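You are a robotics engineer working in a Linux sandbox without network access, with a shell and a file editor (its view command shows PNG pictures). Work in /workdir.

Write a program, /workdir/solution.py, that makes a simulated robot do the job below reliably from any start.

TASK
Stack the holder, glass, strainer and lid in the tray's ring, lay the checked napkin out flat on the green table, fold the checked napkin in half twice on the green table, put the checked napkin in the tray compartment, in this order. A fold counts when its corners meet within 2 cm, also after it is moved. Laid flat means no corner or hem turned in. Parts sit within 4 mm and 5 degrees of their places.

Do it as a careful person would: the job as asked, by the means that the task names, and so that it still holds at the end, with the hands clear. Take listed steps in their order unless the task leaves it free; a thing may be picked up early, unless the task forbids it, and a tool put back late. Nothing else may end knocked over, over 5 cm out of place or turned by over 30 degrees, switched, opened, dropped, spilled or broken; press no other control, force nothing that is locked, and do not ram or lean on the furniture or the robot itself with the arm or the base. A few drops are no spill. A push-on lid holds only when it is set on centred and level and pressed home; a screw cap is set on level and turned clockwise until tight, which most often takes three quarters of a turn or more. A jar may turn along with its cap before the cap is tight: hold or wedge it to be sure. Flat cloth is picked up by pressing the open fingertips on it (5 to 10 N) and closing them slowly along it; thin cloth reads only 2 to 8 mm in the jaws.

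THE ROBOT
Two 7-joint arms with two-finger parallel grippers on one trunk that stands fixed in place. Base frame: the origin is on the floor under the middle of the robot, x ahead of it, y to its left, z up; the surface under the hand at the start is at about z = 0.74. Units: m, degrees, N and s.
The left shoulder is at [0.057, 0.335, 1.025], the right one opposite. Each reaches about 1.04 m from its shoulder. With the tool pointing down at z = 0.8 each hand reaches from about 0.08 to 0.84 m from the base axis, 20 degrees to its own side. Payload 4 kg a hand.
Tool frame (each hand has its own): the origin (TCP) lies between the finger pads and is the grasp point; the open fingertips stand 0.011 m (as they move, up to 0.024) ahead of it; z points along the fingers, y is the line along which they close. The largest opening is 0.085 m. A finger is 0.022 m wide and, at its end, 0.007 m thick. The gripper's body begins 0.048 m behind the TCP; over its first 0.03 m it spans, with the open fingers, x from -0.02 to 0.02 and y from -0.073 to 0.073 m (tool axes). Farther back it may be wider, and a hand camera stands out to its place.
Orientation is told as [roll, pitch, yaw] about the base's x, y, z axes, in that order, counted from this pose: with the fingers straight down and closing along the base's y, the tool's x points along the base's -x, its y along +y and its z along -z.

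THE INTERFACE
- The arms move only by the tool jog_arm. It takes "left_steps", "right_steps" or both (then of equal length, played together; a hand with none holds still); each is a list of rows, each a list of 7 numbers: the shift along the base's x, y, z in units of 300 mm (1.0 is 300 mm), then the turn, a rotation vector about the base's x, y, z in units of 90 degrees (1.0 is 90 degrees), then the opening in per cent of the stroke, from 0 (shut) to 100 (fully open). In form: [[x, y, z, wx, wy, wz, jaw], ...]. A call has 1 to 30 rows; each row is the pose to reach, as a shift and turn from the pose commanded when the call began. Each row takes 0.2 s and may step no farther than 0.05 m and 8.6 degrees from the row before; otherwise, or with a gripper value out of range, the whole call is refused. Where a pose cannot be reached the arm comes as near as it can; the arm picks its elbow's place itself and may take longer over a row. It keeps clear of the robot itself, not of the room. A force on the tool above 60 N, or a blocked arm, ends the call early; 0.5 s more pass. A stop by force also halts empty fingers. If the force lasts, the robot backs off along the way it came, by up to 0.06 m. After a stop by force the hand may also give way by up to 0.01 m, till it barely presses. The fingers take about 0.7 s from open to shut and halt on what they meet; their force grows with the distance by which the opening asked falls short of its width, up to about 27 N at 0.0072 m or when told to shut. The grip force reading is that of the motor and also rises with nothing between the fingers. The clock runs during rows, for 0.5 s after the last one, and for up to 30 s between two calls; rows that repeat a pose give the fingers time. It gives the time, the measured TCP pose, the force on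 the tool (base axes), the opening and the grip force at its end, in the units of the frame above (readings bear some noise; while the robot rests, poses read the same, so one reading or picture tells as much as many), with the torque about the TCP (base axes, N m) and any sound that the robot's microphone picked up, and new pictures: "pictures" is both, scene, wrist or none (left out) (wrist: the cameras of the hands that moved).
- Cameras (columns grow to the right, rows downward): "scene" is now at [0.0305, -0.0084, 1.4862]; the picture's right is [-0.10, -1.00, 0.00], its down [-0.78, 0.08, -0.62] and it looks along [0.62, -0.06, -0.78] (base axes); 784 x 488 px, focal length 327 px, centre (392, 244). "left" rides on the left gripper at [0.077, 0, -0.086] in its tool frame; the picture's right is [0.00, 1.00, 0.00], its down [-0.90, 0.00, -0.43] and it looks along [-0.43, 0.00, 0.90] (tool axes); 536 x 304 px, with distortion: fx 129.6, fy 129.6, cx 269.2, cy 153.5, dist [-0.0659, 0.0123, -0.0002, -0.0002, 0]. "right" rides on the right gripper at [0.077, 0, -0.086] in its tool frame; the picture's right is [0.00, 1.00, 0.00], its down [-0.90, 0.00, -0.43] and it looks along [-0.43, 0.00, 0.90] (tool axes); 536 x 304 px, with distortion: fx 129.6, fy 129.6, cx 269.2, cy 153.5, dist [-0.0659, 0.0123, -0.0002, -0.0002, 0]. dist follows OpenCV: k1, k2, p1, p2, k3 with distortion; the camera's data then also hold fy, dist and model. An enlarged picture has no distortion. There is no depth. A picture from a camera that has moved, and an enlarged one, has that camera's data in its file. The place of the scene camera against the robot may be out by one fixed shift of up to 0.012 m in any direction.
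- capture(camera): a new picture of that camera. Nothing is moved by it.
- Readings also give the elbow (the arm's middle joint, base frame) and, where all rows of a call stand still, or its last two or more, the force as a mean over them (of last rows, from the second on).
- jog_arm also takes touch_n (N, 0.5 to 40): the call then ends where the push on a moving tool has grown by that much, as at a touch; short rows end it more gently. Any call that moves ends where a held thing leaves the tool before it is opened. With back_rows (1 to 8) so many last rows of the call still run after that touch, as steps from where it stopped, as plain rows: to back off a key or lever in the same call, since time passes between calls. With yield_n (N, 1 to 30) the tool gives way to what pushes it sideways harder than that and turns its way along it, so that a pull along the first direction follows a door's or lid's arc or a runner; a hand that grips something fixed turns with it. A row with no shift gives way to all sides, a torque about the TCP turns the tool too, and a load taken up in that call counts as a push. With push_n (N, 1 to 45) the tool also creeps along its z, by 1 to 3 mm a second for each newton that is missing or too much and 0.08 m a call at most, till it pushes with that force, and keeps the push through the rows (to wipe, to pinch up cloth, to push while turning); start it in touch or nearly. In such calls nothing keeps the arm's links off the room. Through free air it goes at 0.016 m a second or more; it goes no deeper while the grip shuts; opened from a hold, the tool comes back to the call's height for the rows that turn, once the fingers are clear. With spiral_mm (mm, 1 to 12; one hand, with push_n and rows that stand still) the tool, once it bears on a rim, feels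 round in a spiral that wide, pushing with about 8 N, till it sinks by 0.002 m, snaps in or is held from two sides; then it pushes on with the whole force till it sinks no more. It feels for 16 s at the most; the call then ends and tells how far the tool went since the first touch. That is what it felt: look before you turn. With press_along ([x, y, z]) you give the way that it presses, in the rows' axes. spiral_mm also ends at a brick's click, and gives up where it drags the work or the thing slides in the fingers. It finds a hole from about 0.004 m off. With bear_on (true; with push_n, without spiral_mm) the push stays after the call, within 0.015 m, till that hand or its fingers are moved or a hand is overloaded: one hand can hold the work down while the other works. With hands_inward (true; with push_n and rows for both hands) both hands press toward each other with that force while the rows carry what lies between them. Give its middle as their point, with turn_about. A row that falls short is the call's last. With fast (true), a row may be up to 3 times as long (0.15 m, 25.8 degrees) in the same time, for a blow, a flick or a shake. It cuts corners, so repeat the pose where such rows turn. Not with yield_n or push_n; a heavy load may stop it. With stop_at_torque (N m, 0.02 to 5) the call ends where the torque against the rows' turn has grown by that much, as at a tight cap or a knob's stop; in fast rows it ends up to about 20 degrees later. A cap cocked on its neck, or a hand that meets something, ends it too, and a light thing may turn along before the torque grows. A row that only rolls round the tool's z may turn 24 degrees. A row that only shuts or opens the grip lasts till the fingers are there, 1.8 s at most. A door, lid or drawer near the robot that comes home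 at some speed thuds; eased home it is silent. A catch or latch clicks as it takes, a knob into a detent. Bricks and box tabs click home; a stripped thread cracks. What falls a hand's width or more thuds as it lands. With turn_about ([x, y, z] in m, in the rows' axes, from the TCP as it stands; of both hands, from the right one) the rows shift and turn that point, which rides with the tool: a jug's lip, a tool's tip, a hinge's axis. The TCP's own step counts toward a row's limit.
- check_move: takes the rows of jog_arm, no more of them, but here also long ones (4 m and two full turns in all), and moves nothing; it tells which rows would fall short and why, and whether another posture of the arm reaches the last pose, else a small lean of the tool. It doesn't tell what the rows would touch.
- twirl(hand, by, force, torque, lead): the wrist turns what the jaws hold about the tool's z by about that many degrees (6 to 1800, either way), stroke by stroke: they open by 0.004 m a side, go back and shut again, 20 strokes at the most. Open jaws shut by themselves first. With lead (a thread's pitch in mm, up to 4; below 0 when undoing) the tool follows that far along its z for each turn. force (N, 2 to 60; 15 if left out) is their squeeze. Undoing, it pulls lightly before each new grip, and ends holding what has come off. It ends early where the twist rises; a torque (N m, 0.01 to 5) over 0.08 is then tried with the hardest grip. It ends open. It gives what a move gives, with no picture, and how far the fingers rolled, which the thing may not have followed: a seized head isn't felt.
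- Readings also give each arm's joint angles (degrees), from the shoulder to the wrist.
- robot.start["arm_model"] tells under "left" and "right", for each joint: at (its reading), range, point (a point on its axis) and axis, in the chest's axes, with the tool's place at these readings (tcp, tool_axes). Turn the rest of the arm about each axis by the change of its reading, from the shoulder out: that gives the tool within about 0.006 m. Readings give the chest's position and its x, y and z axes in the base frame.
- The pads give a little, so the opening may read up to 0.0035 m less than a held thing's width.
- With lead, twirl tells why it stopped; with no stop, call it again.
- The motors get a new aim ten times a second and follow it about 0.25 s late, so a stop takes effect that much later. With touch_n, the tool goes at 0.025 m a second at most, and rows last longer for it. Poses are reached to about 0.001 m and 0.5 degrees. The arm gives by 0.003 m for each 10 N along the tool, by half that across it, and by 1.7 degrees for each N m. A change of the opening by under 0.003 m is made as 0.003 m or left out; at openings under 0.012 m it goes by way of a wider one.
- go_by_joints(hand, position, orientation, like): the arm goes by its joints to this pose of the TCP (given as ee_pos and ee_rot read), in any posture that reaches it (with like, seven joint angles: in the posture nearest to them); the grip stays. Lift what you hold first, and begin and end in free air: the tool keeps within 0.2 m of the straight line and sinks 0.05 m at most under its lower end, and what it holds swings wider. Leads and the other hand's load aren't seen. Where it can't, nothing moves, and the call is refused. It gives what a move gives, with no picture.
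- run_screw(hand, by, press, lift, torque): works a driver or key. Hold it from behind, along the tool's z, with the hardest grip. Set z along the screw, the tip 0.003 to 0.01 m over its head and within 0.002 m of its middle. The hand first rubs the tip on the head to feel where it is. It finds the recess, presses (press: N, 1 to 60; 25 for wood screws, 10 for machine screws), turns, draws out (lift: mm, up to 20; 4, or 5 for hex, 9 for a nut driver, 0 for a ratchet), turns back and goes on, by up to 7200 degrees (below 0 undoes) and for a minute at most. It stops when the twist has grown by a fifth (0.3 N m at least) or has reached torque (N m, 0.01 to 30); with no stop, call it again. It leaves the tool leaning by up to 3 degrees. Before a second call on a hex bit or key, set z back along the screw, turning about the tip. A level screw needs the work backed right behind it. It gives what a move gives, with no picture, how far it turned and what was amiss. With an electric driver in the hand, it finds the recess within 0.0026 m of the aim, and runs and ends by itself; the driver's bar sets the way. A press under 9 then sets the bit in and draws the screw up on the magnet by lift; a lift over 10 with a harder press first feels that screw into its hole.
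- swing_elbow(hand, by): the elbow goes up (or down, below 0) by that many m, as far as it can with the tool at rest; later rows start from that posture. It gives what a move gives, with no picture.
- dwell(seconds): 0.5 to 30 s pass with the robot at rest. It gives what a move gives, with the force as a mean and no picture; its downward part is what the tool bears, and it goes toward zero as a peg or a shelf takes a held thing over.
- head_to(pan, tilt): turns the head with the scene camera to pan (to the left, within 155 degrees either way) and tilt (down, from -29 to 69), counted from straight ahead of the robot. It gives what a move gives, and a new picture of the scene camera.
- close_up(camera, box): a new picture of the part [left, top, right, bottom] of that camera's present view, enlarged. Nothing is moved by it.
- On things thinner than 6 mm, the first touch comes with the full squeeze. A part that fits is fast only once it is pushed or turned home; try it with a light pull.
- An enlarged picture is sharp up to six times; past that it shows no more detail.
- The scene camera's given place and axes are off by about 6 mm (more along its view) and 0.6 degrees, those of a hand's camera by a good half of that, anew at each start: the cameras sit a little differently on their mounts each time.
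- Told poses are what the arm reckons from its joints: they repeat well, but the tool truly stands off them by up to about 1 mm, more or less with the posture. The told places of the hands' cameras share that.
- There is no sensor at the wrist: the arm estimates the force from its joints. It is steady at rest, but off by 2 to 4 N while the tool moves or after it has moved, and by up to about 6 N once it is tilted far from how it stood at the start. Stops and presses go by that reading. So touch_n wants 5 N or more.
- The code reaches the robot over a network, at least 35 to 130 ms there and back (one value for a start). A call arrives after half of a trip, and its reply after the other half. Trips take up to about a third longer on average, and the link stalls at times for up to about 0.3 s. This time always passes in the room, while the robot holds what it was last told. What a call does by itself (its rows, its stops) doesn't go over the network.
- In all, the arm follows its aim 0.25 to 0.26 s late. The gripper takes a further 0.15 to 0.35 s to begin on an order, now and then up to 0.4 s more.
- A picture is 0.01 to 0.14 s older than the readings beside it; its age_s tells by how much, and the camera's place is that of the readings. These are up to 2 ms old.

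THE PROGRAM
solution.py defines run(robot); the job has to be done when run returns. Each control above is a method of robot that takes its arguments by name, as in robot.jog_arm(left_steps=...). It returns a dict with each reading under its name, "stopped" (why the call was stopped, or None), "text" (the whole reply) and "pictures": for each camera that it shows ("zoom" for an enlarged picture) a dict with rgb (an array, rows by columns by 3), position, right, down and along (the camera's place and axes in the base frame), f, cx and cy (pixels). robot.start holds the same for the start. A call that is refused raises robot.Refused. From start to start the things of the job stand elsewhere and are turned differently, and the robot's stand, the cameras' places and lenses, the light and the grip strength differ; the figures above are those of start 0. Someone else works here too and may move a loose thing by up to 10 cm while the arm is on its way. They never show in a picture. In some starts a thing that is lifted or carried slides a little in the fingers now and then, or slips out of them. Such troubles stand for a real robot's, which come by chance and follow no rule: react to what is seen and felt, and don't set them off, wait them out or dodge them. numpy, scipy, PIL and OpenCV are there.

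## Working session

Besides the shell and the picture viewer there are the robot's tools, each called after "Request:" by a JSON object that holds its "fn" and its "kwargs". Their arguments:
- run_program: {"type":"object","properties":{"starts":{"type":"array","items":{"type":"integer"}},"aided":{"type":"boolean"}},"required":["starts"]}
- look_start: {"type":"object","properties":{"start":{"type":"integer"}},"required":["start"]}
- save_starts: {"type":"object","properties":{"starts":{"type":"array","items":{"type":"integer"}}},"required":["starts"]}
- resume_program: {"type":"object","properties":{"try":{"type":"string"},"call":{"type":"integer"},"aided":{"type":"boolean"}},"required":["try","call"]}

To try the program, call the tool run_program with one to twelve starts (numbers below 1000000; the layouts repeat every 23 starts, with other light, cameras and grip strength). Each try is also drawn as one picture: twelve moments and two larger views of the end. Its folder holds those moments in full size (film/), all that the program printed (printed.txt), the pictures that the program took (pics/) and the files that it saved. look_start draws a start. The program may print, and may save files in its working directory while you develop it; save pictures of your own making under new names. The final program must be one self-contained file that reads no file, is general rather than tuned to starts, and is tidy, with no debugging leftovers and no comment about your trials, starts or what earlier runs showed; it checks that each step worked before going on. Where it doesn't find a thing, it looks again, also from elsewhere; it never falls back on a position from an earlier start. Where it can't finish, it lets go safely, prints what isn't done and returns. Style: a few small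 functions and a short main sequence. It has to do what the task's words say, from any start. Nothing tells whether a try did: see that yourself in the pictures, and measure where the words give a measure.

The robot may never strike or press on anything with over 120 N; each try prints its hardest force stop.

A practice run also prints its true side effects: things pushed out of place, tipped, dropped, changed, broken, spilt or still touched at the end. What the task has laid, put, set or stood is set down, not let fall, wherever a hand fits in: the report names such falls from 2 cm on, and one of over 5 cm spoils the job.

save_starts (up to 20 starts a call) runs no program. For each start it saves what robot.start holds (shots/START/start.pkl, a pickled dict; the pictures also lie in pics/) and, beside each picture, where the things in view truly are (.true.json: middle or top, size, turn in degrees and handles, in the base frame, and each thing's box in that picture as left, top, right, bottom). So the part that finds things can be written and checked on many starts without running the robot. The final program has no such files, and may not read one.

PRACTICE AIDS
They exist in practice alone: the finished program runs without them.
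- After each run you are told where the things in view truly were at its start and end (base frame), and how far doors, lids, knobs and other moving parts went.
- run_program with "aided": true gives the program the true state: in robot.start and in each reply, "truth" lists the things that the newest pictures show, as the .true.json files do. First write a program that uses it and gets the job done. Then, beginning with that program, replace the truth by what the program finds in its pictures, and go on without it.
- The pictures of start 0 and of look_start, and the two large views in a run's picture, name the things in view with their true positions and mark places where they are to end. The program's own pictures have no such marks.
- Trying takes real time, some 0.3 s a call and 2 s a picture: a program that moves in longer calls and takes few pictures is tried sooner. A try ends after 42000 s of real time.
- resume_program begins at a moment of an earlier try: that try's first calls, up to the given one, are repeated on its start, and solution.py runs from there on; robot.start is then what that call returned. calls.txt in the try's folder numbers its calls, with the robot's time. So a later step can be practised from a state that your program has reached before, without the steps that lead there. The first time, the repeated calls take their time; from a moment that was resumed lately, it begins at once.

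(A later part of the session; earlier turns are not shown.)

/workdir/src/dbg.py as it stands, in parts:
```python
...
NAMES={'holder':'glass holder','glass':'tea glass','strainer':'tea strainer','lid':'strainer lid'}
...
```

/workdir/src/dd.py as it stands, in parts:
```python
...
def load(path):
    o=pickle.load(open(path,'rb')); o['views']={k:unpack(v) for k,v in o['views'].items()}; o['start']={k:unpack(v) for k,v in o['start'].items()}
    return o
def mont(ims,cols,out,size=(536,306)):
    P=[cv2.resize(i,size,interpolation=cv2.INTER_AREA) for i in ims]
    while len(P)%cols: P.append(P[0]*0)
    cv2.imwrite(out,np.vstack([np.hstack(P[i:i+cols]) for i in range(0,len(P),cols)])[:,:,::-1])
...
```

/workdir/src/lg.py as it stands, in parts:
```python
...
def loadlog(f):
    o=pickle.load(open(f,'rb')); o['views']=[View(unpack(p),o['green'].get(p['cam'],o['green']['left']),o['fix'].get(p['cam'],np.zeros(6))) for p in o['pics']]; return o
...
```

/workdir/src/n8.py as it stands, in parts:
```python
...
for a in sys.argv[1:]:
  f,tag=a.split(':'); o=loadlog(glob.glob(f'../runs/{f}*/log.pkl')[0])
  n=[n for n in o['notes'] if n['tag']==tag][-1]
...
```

View /tmp/a.png

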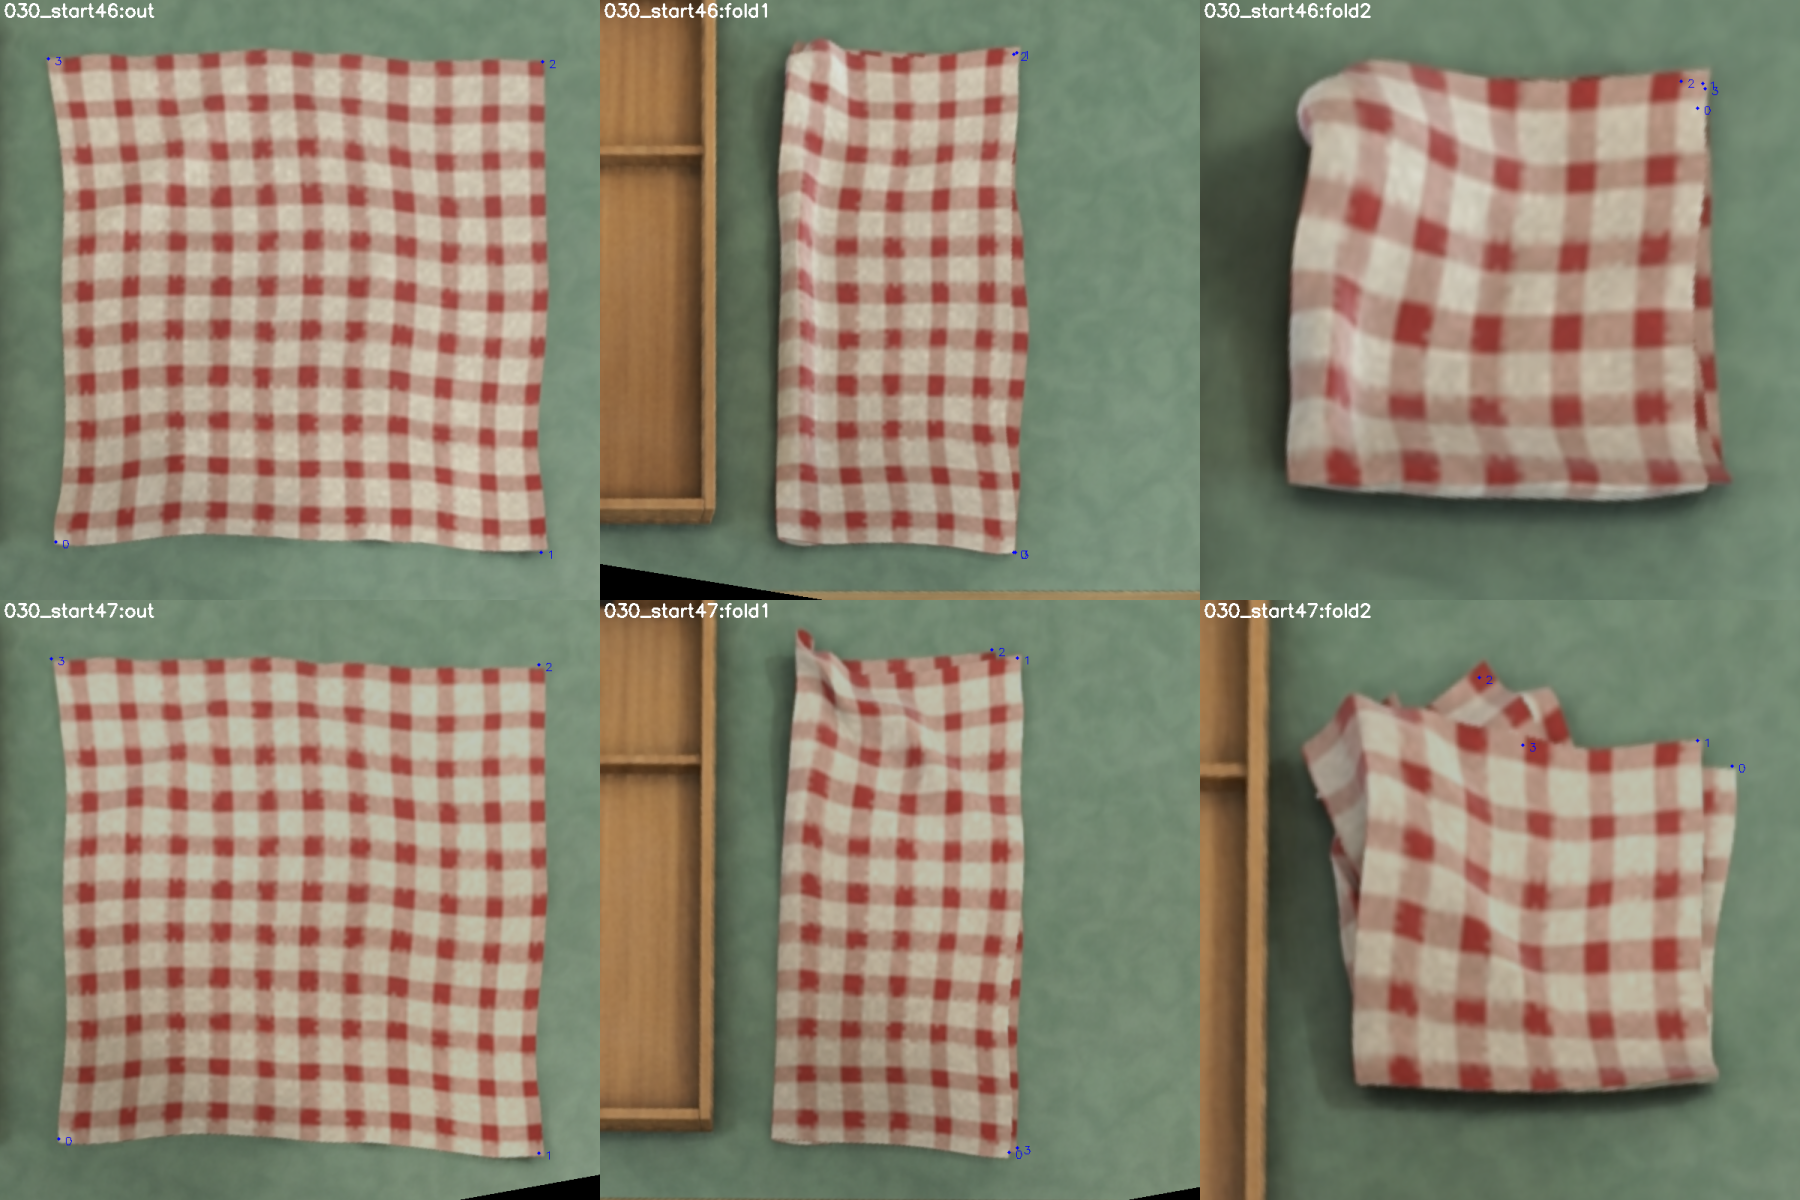

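View /tmp/b.png

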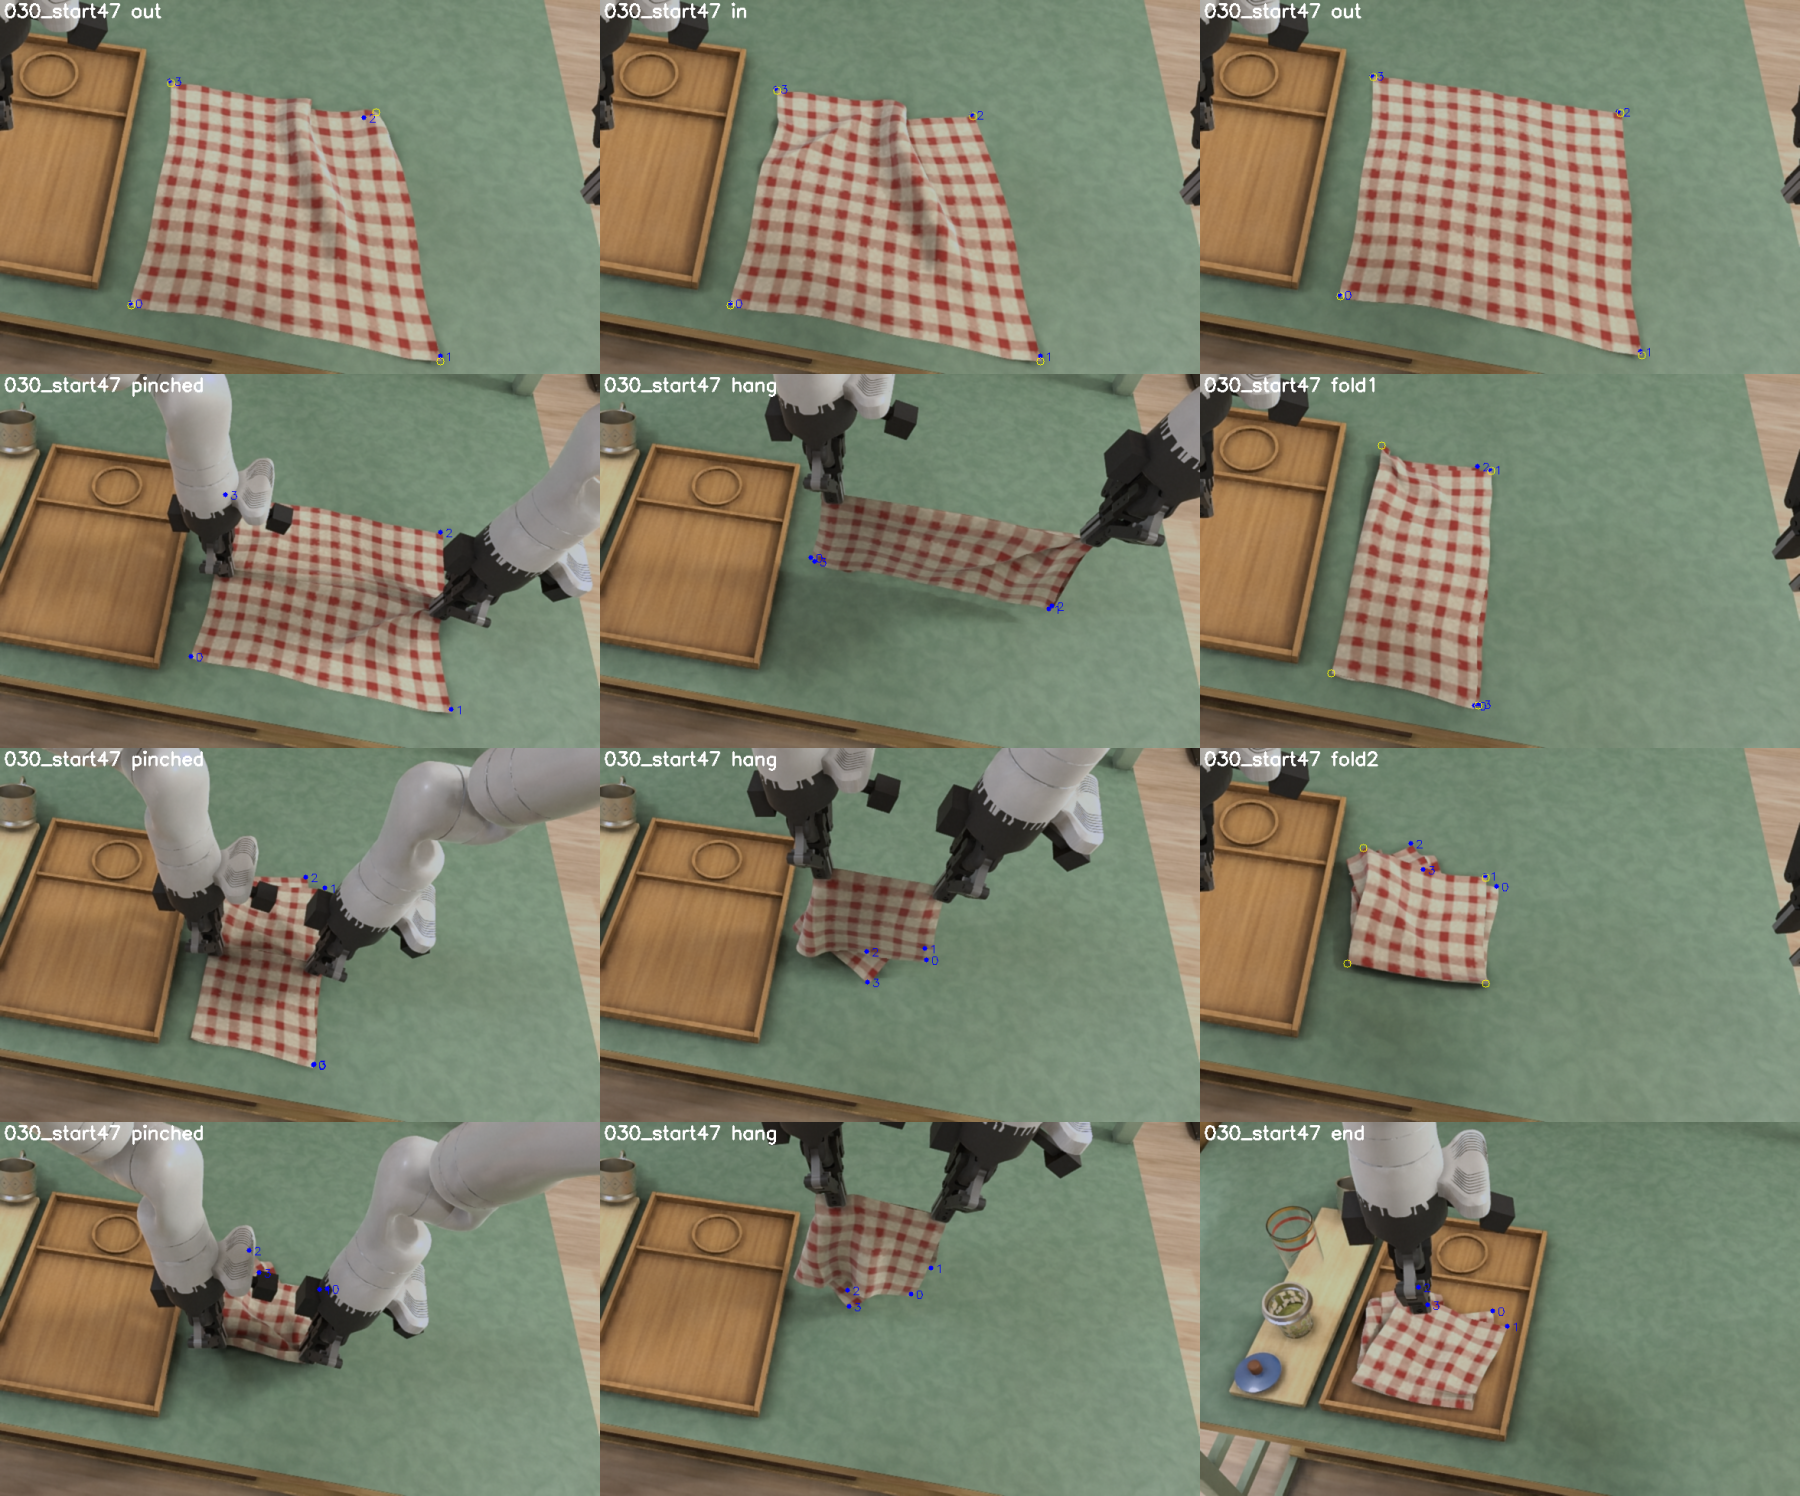

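```bash
cd /workdir; ls dev runs
```

```text
dev:
e1.py
e10.py
e11.py
e12.py
e13.py
e14.py
e15.py
e16.py
e17.py
e18.py
e19.py
e2.py
e3.py
e4.py
e5.py
e6.py
e7.py
e8.py
e9.py
lib.py
mk.sh
mont.py
mont2.py
shots.py

runs:
002_start1
004_start0
005_start3
006_start3
006_start5
007_start3
008_start3
009_start3
010_start3
011_start3
012_start3
013_start3
014_start3
015_start3
016_start3
017_start3
018_start3
019_start3
020_start3
021_start3
022_start3
023_start3
024_start23
024_start39
025_start26
026_start25
027_start25
028_start25
029_start25
030_start46
030_start47
```

```bash
cd /workdir/src; cat lg.py; cat > /tmp/r.py <<'E'
exec(open('lg.py').read())
ims=[]
for f in ('030_start46','030_start47'):
  o=loadlog(glob.glob(f'../runs/{f}*/log.pkl')[0])
  for n in o['notes']:
    if n['name']!='wrist': continue
    v=o['views'][n['n']-1]; im=(v.image*[100,120,100]).clip(0,255).astype(np.uint8).copy()
    cv2.putText(im,f+' '+n['tag'],(5,22),0,.8,(255,255,255),2); ims.append(im)
mont(ims,4,'/tmp/a.png',(480,343))
E
python3 - < /tmp/r.py
```

```text
exec(open('t5.py').read().split("if __name__")[0])
def loadlog(f):
    o=pickle.load(open(f,'rb')); o['views']=[View(unpack(p),o['green'].get(p['cam'],o['green']['left']),o['fix'].get(p['cam'],np.zeros(6))) for p in o['pics']]; return o
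SH={s.name:s for s in PARTS}
```

View /tmp/a.png

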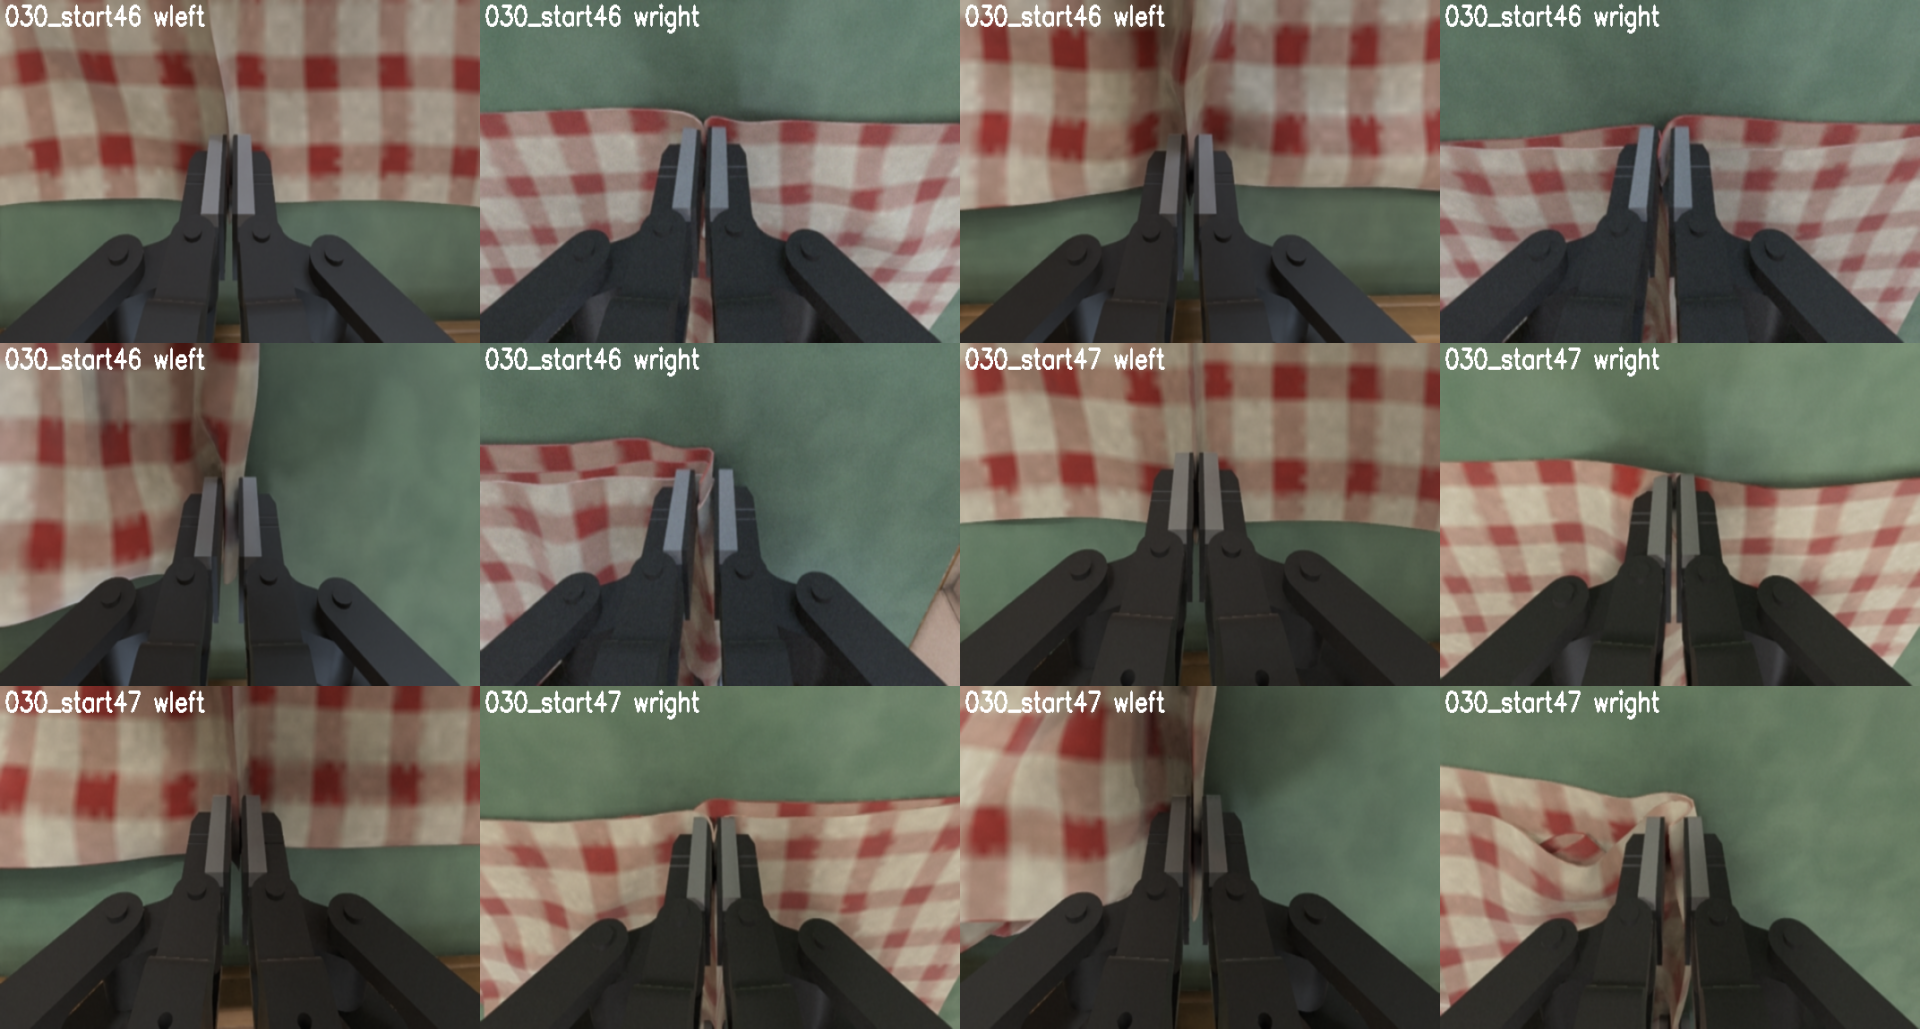

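```bash
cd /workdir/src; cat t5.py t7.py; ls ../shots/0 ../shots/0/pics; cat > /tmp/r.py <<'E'
exec(open('lg.py').read())
import json
ims=[]
for s in range(23):
    st=pickle.load(open(f'../shots/{s}/start.pkl','rb')); p=st['pictures']['scene']
    tr={t['name']:t for t in json.load(open(glob.glob(f'../shots/{s}/pics/*scene.true.json')[0]))} if False else None
    j=json.load(open(glob.glob(f'../shots/{s}/pics/*scene*.true.json')[0]))
    if s==0: print(type(j), str(j)[:600])
E
python3 - < /tmp/r.py
```

```text
exec(open('core.py').read()); exec(open('see.py').read()); exec(open('parts.py').read())
import sys,time; from dd import *
np.set_printoptions(precision=4,suppress=True,linewidth=150)
NAMES={'holder':'glass holder','glass':'tea glass','strainer':'tea strainer','lid':'strainer lid'}
def draw(v,sh,foot,ax,n=400,half=0.06):
    c=foot+ax*sh.height/2; u=v.project(c); s=half*v.f/norm(c-v.position); k=n/(2*s)
    M=np.array([[k,0,n/2-k*u[0]],[0,k,n/2-k*u[1]]]); im=(cv2.warpAffine(v.image,M,(n,n),flags=cv2.INTER_CUBIC)*[100,120,100]).clip(0,255).astype(np.uint8).copy()
    d=v.position-foot; e=unit(d-(d@ax)*ax); P=sh.marks@np.array([e,np.cross(ax,e),ax,foot])
    for u,kd in zip(v.project(P)*k+M[:,2],sh.kind): cv2.circle(im,tuple(map(int,u.round())),1,[(255,0,255),(0,255,255),(255,255,0)][int(kd)],-1)
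    return im
if __name__=='__main__':
  ims=[]
  for f in sys.argv[1:]:
    o,tray,W=calibrated(f,globals()); T=o['truth0']
    for sh in PARTS:
        n=NAMES[sh.name]; t=time.time(); vs=[W['s '+n],W['w0 '+n]]
        F,A=resting_poses(sh,np.array(T[n]['centre'])+[0.004,-0.003,0],0.016,(0,10,20,30,40,88,95)); foot,ax,sc=refine(sh,vs,F,A)
        print(n,len(F),foot+ax*sh.height/2,T[n]['centre'],round(angle(ax,UP),1),T[n]['tilt'],round(float(sc),3),'low',round(float(foot[2]+sh.lowest(ax)),4),round(time.time()-t,1))
        ims+=[draw(v,sh,foot,ax) for v in vs]
  mont(ims,4,'/tmp/a.png',(400,400))
exec(open('lg.py').read())
o=loadlog(sys.argv[1]); ims=[]
for n in o['notes']:
    if n['tag'] in sys.argv[2].split(','):
        for k in ((1,) if n['tag']=='found' else (2,1)):
            ims.append(draw(o['views'][n['n']-k],SH[n['name']],n['foot'],n['axis'])); cv2.putText(ims[-1],n['tag'],(3,14),0,.5,(255,255,255))
mont(ims[:20],4,'/tmp/a.png',(400,400))
../shots/0:
pics
start.pkl

../shots/0/pics:
000_left.json
000_left.png
000_left.true.json
000_right.json
000_right.png
000_right.true.json
000_scene.json
000_scene.png
000_scene.true.json
<class 'dict'> {'time_s': 0.0, 'things': [{'name': 'glass holder', 'centre': [0.759, 0.194, 0.779], 'size': [0.091, 0.065, 0.057], 'yaw': 115.0, 'tilt': 19, 'foot_top_z': [0.736, 0.823], 'box': [285, 198, 317, 221]}, {'name': 'tea glass', 'centre': [0.621, 0.229, 0.795], 'size': [0.062, 0.06, 0.085], 'yaw': 45.0, 'tilt': 0, 'foot_top_z': [0.752, 0.837], 'box': [267, 223, 296, 257]}, {'name': 'tea strainer', 'centre': [0.531, 0.211, 0.783], 'size': [0.065, 0.065, 0.062], 'yaw': -92.0, 'tilt': 0, 'foot_top_z': [0.752, 0.814], 'box': [272, 255, 298, 284]}, {'name': 'strainer lid', 'centre': [0.412, 0.24, 0.763]
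```

```bash
cd /workdir/src; cat > /tmp/r.py <<'E'
exec(open('lg.py').read())
import json
ims=[]
for s in range(23):
    st=pickle.load(open(f'../shots/{s}/start.pkl','rb')); p=st['pictures']['scene']
    T={t['name']:t for t in json.load(open(f'../shots/{s}/pics/000_scene.true.json'))['things']}
    print(s,' | '.join(f"{k[0]} {np.array(T[n]['centre'])} t{T[n]['tilt']}" if n in T else k+' --' for k,n in NAMES.items()), T['narrow board']['centre'][:2],T['narrow board']['yaw'])
    b=np.array([T[n]['box'] for n in NAMES.values() if n in T]); c=((b[:,:2].min(0)+b[:,2:].max(0))/2).astype(int)
    ims.append(cv2.resize(p['rgb'][c[1]-80:c[1]+80,c[0]-60:c[0]+60],(300,400),interpolation=cv2.INTER_CUBIC)); cv2.putText(ims[-1],str(s),(3,18),0,.7,(255,255,255),2)
mont(ims,6,'/tmp/a.png',(300,400))
print(T['narrow board'],T.keys())
E
python3 - < /tmp/r.py
```

```text
Traceback (most recent call last):
  File "<stdin>", line 7, in <module>
KeyError: 'narrow board'
```

View /tmp/a.png

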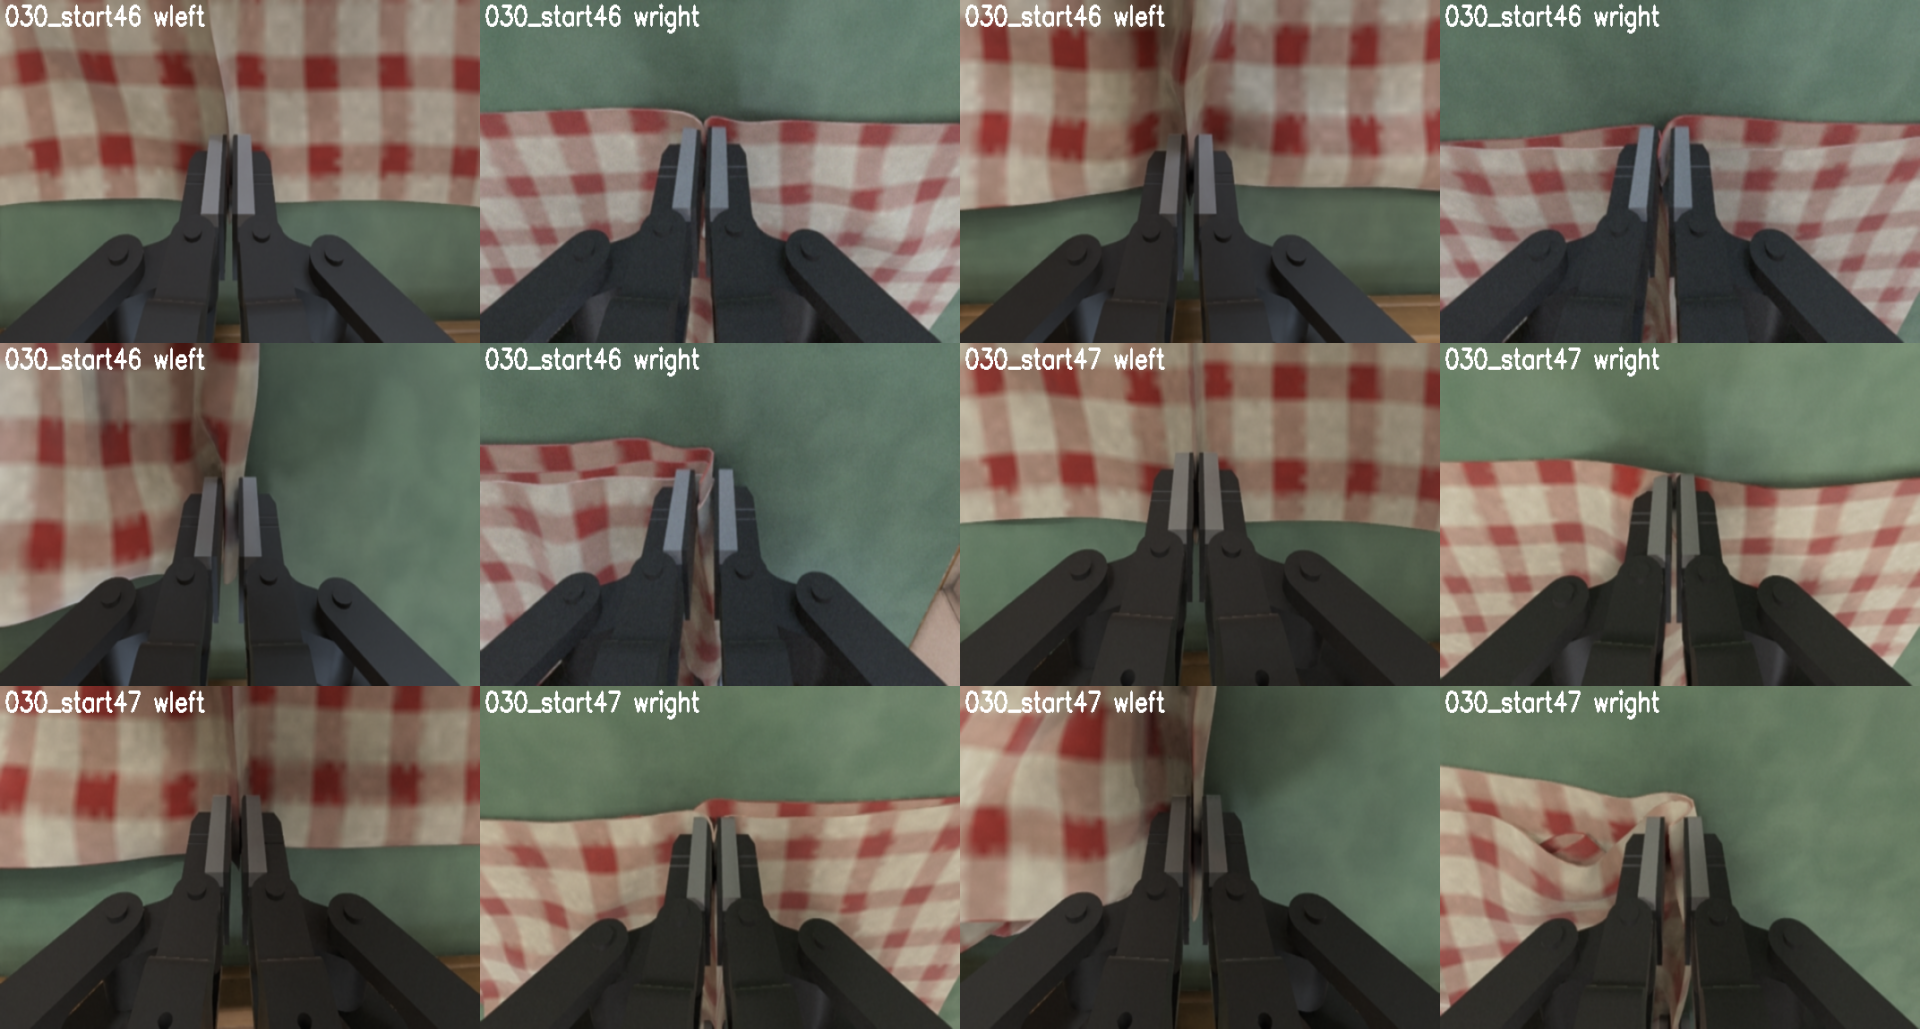

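```bash
cd /workdir/src; sed -i "s/, T\['narrow board'\]\['centre'\]\[:2\],T\['narrow board'\]\['yaw'\])/)/; s/print(T\['narrow board'\],T.keys())/print(T.keys())/" /tmp/r.py; python3 - < /tmp/r.py
```

```text
0 h [0.759 0.194 0.779] t19 | g [0.621 0.229 0.795] t0 | s [0.531 0.211 0.783] t0 | l [0.412 0.24  0.763] t28
1 h [0.712 0.372 0.774] t23 | g [0.578 0.415 0.795] t0 | s [0.47  0.384 0.783] t0 | l [0.389 0.403 0.766] t0
2 h [0.749 0.306 0.781] t0 | g [0.658 0.25  0.795] t0 | s [0.575 0.25  0.783] t0 | l [0.496 0.31  0.763] t29
3 h [0.725 0.345 0.781] t0 | g [0.616 0.324 0.795] t0 | s [0.533 0.319 0.783] t0 | l [0.447 0.345 0.766] t0
4 h [0.757 0.297 0.781] t21 | g [0.642 0.241 0.795] t0 | s [0.559 0.241 0.783] t0 | l [0.467 0.233 0.766] t0
5 h [0.727 0.334 0.781] t0 | g [0.639 0.361 0.795] t0 | s [0.558 0.38  0.783] t0 | l [0.485 0.397 0.766] t0
6 h [0.777 0.372 0.776] t19 | g [0.672 0.272 0.795] t0 | s [0.592 0.304 0.783] t0 | l [0.491 0.316 0.766] t0
7 h [0.737 0.384 0.781] t0 | g [0.612 0.44  0.795] t0 | s [0.5   0.398 0.783] t0 | l [0.416 0.385 0.766] t0
8 h [0.71  0.41  0.781] t0 | g [0.607 0.386 0.795] t0 | s [0.524 0.389 0.783] t0 | l [0.405 0.379 0.764] t30
9 h [0.715 0.295 0.781] t0 | g [0.617 0.291 0.795] t0 | s [0.509 0.339 0.783] t0 | l [0.416 0.312 0.764] t32
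10 h [0.788 0.284 0.781] t0 | g [0.66  0.287 0.795] t0 | s [0.577 0.29  0.783] t0 | l [0.475 0.351 0.764] t33
11 h [0.782 0.239 0.781] t0 | g [0.66  0.256 0.795] t0 | s [0.577 0.255 0.783] t0 | l [0.474 0.264 0.766] t0
12 h [0.774 0.299 0.781] t0 | g [0.666 0.276 0.795] t0 | s [0.568 0.302 0.783] t0 | l [0.478 0.36  0.763] t27
13 h [0.77  0.455 0.781] t0 | g [0.665 0.453 0.795] t0 | s [0.564 0.425 0.783] t0 | l [0.464 0.401 0.766] t0
14 h [0.764 0.26  0.781] t0 | g [0.672 0.261 0.795] t0 | s [0.589 0.257 0.783] t0 | l [0.481 0.268 0.766] t0
15 h [0.69  0.277 0.781] t0 | g [0.608 0.27  0.795] t0 | s [0.516 0.293 0.783] t0 | l [0.441 0.298 0.766] t0
16 h [0.771 0.412 0.78 ] t16 | g [0.633 0.53  0.769] t87 | s [0.545 0.398 0.783] t0 | l [0.461 0.374 0.766] t0
17 h [0.768 0.252 0.781] t0 | g [0.676 0.257 0.795] t0 | s [0.596 0.303 0.783] t0 | l [0.491 0.291 0.766] t0
18 h [0.75  0.275 0.779] t17 | g [0.632 0.266 0.795] t0 | s [0.518 0.256 0.783] t0 | l [0.443 0.262 0.766] t0
19 h [0.664 0.335 0.781] t0 | g [0.563 0.297 0.795] t0 | s [0.461 0.325 0.783] t0 | l [0.36  0.316 0.764] t32
20 h [0.746 0.269 0.781] t0 | g [0.634 0.253 0.795] t0 | s [0.542 0.247 0.783] t0 | l [0.423 0.301 0.766] t0
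21 h [0.717 0.296 0.781] t0 | g [0.615 0.328 0.795] t0 | s [0.525 0.292 0.783] t0 | l [0.406 0.297 0.763] t30
22 h [0.723 0.228 0.781] t0 | g [0.631 0.237 0.795] t0 | s [0.548 0.241 0.783] t0 | l [0.432 0.286 0.764] t33
dict_keys(['glass holder', 'tea glass', 'tea strainer', 'strainer lid', 'checked napkin', 'green table', 'tray compartment', 'narrow board', 'tea tray'])
```

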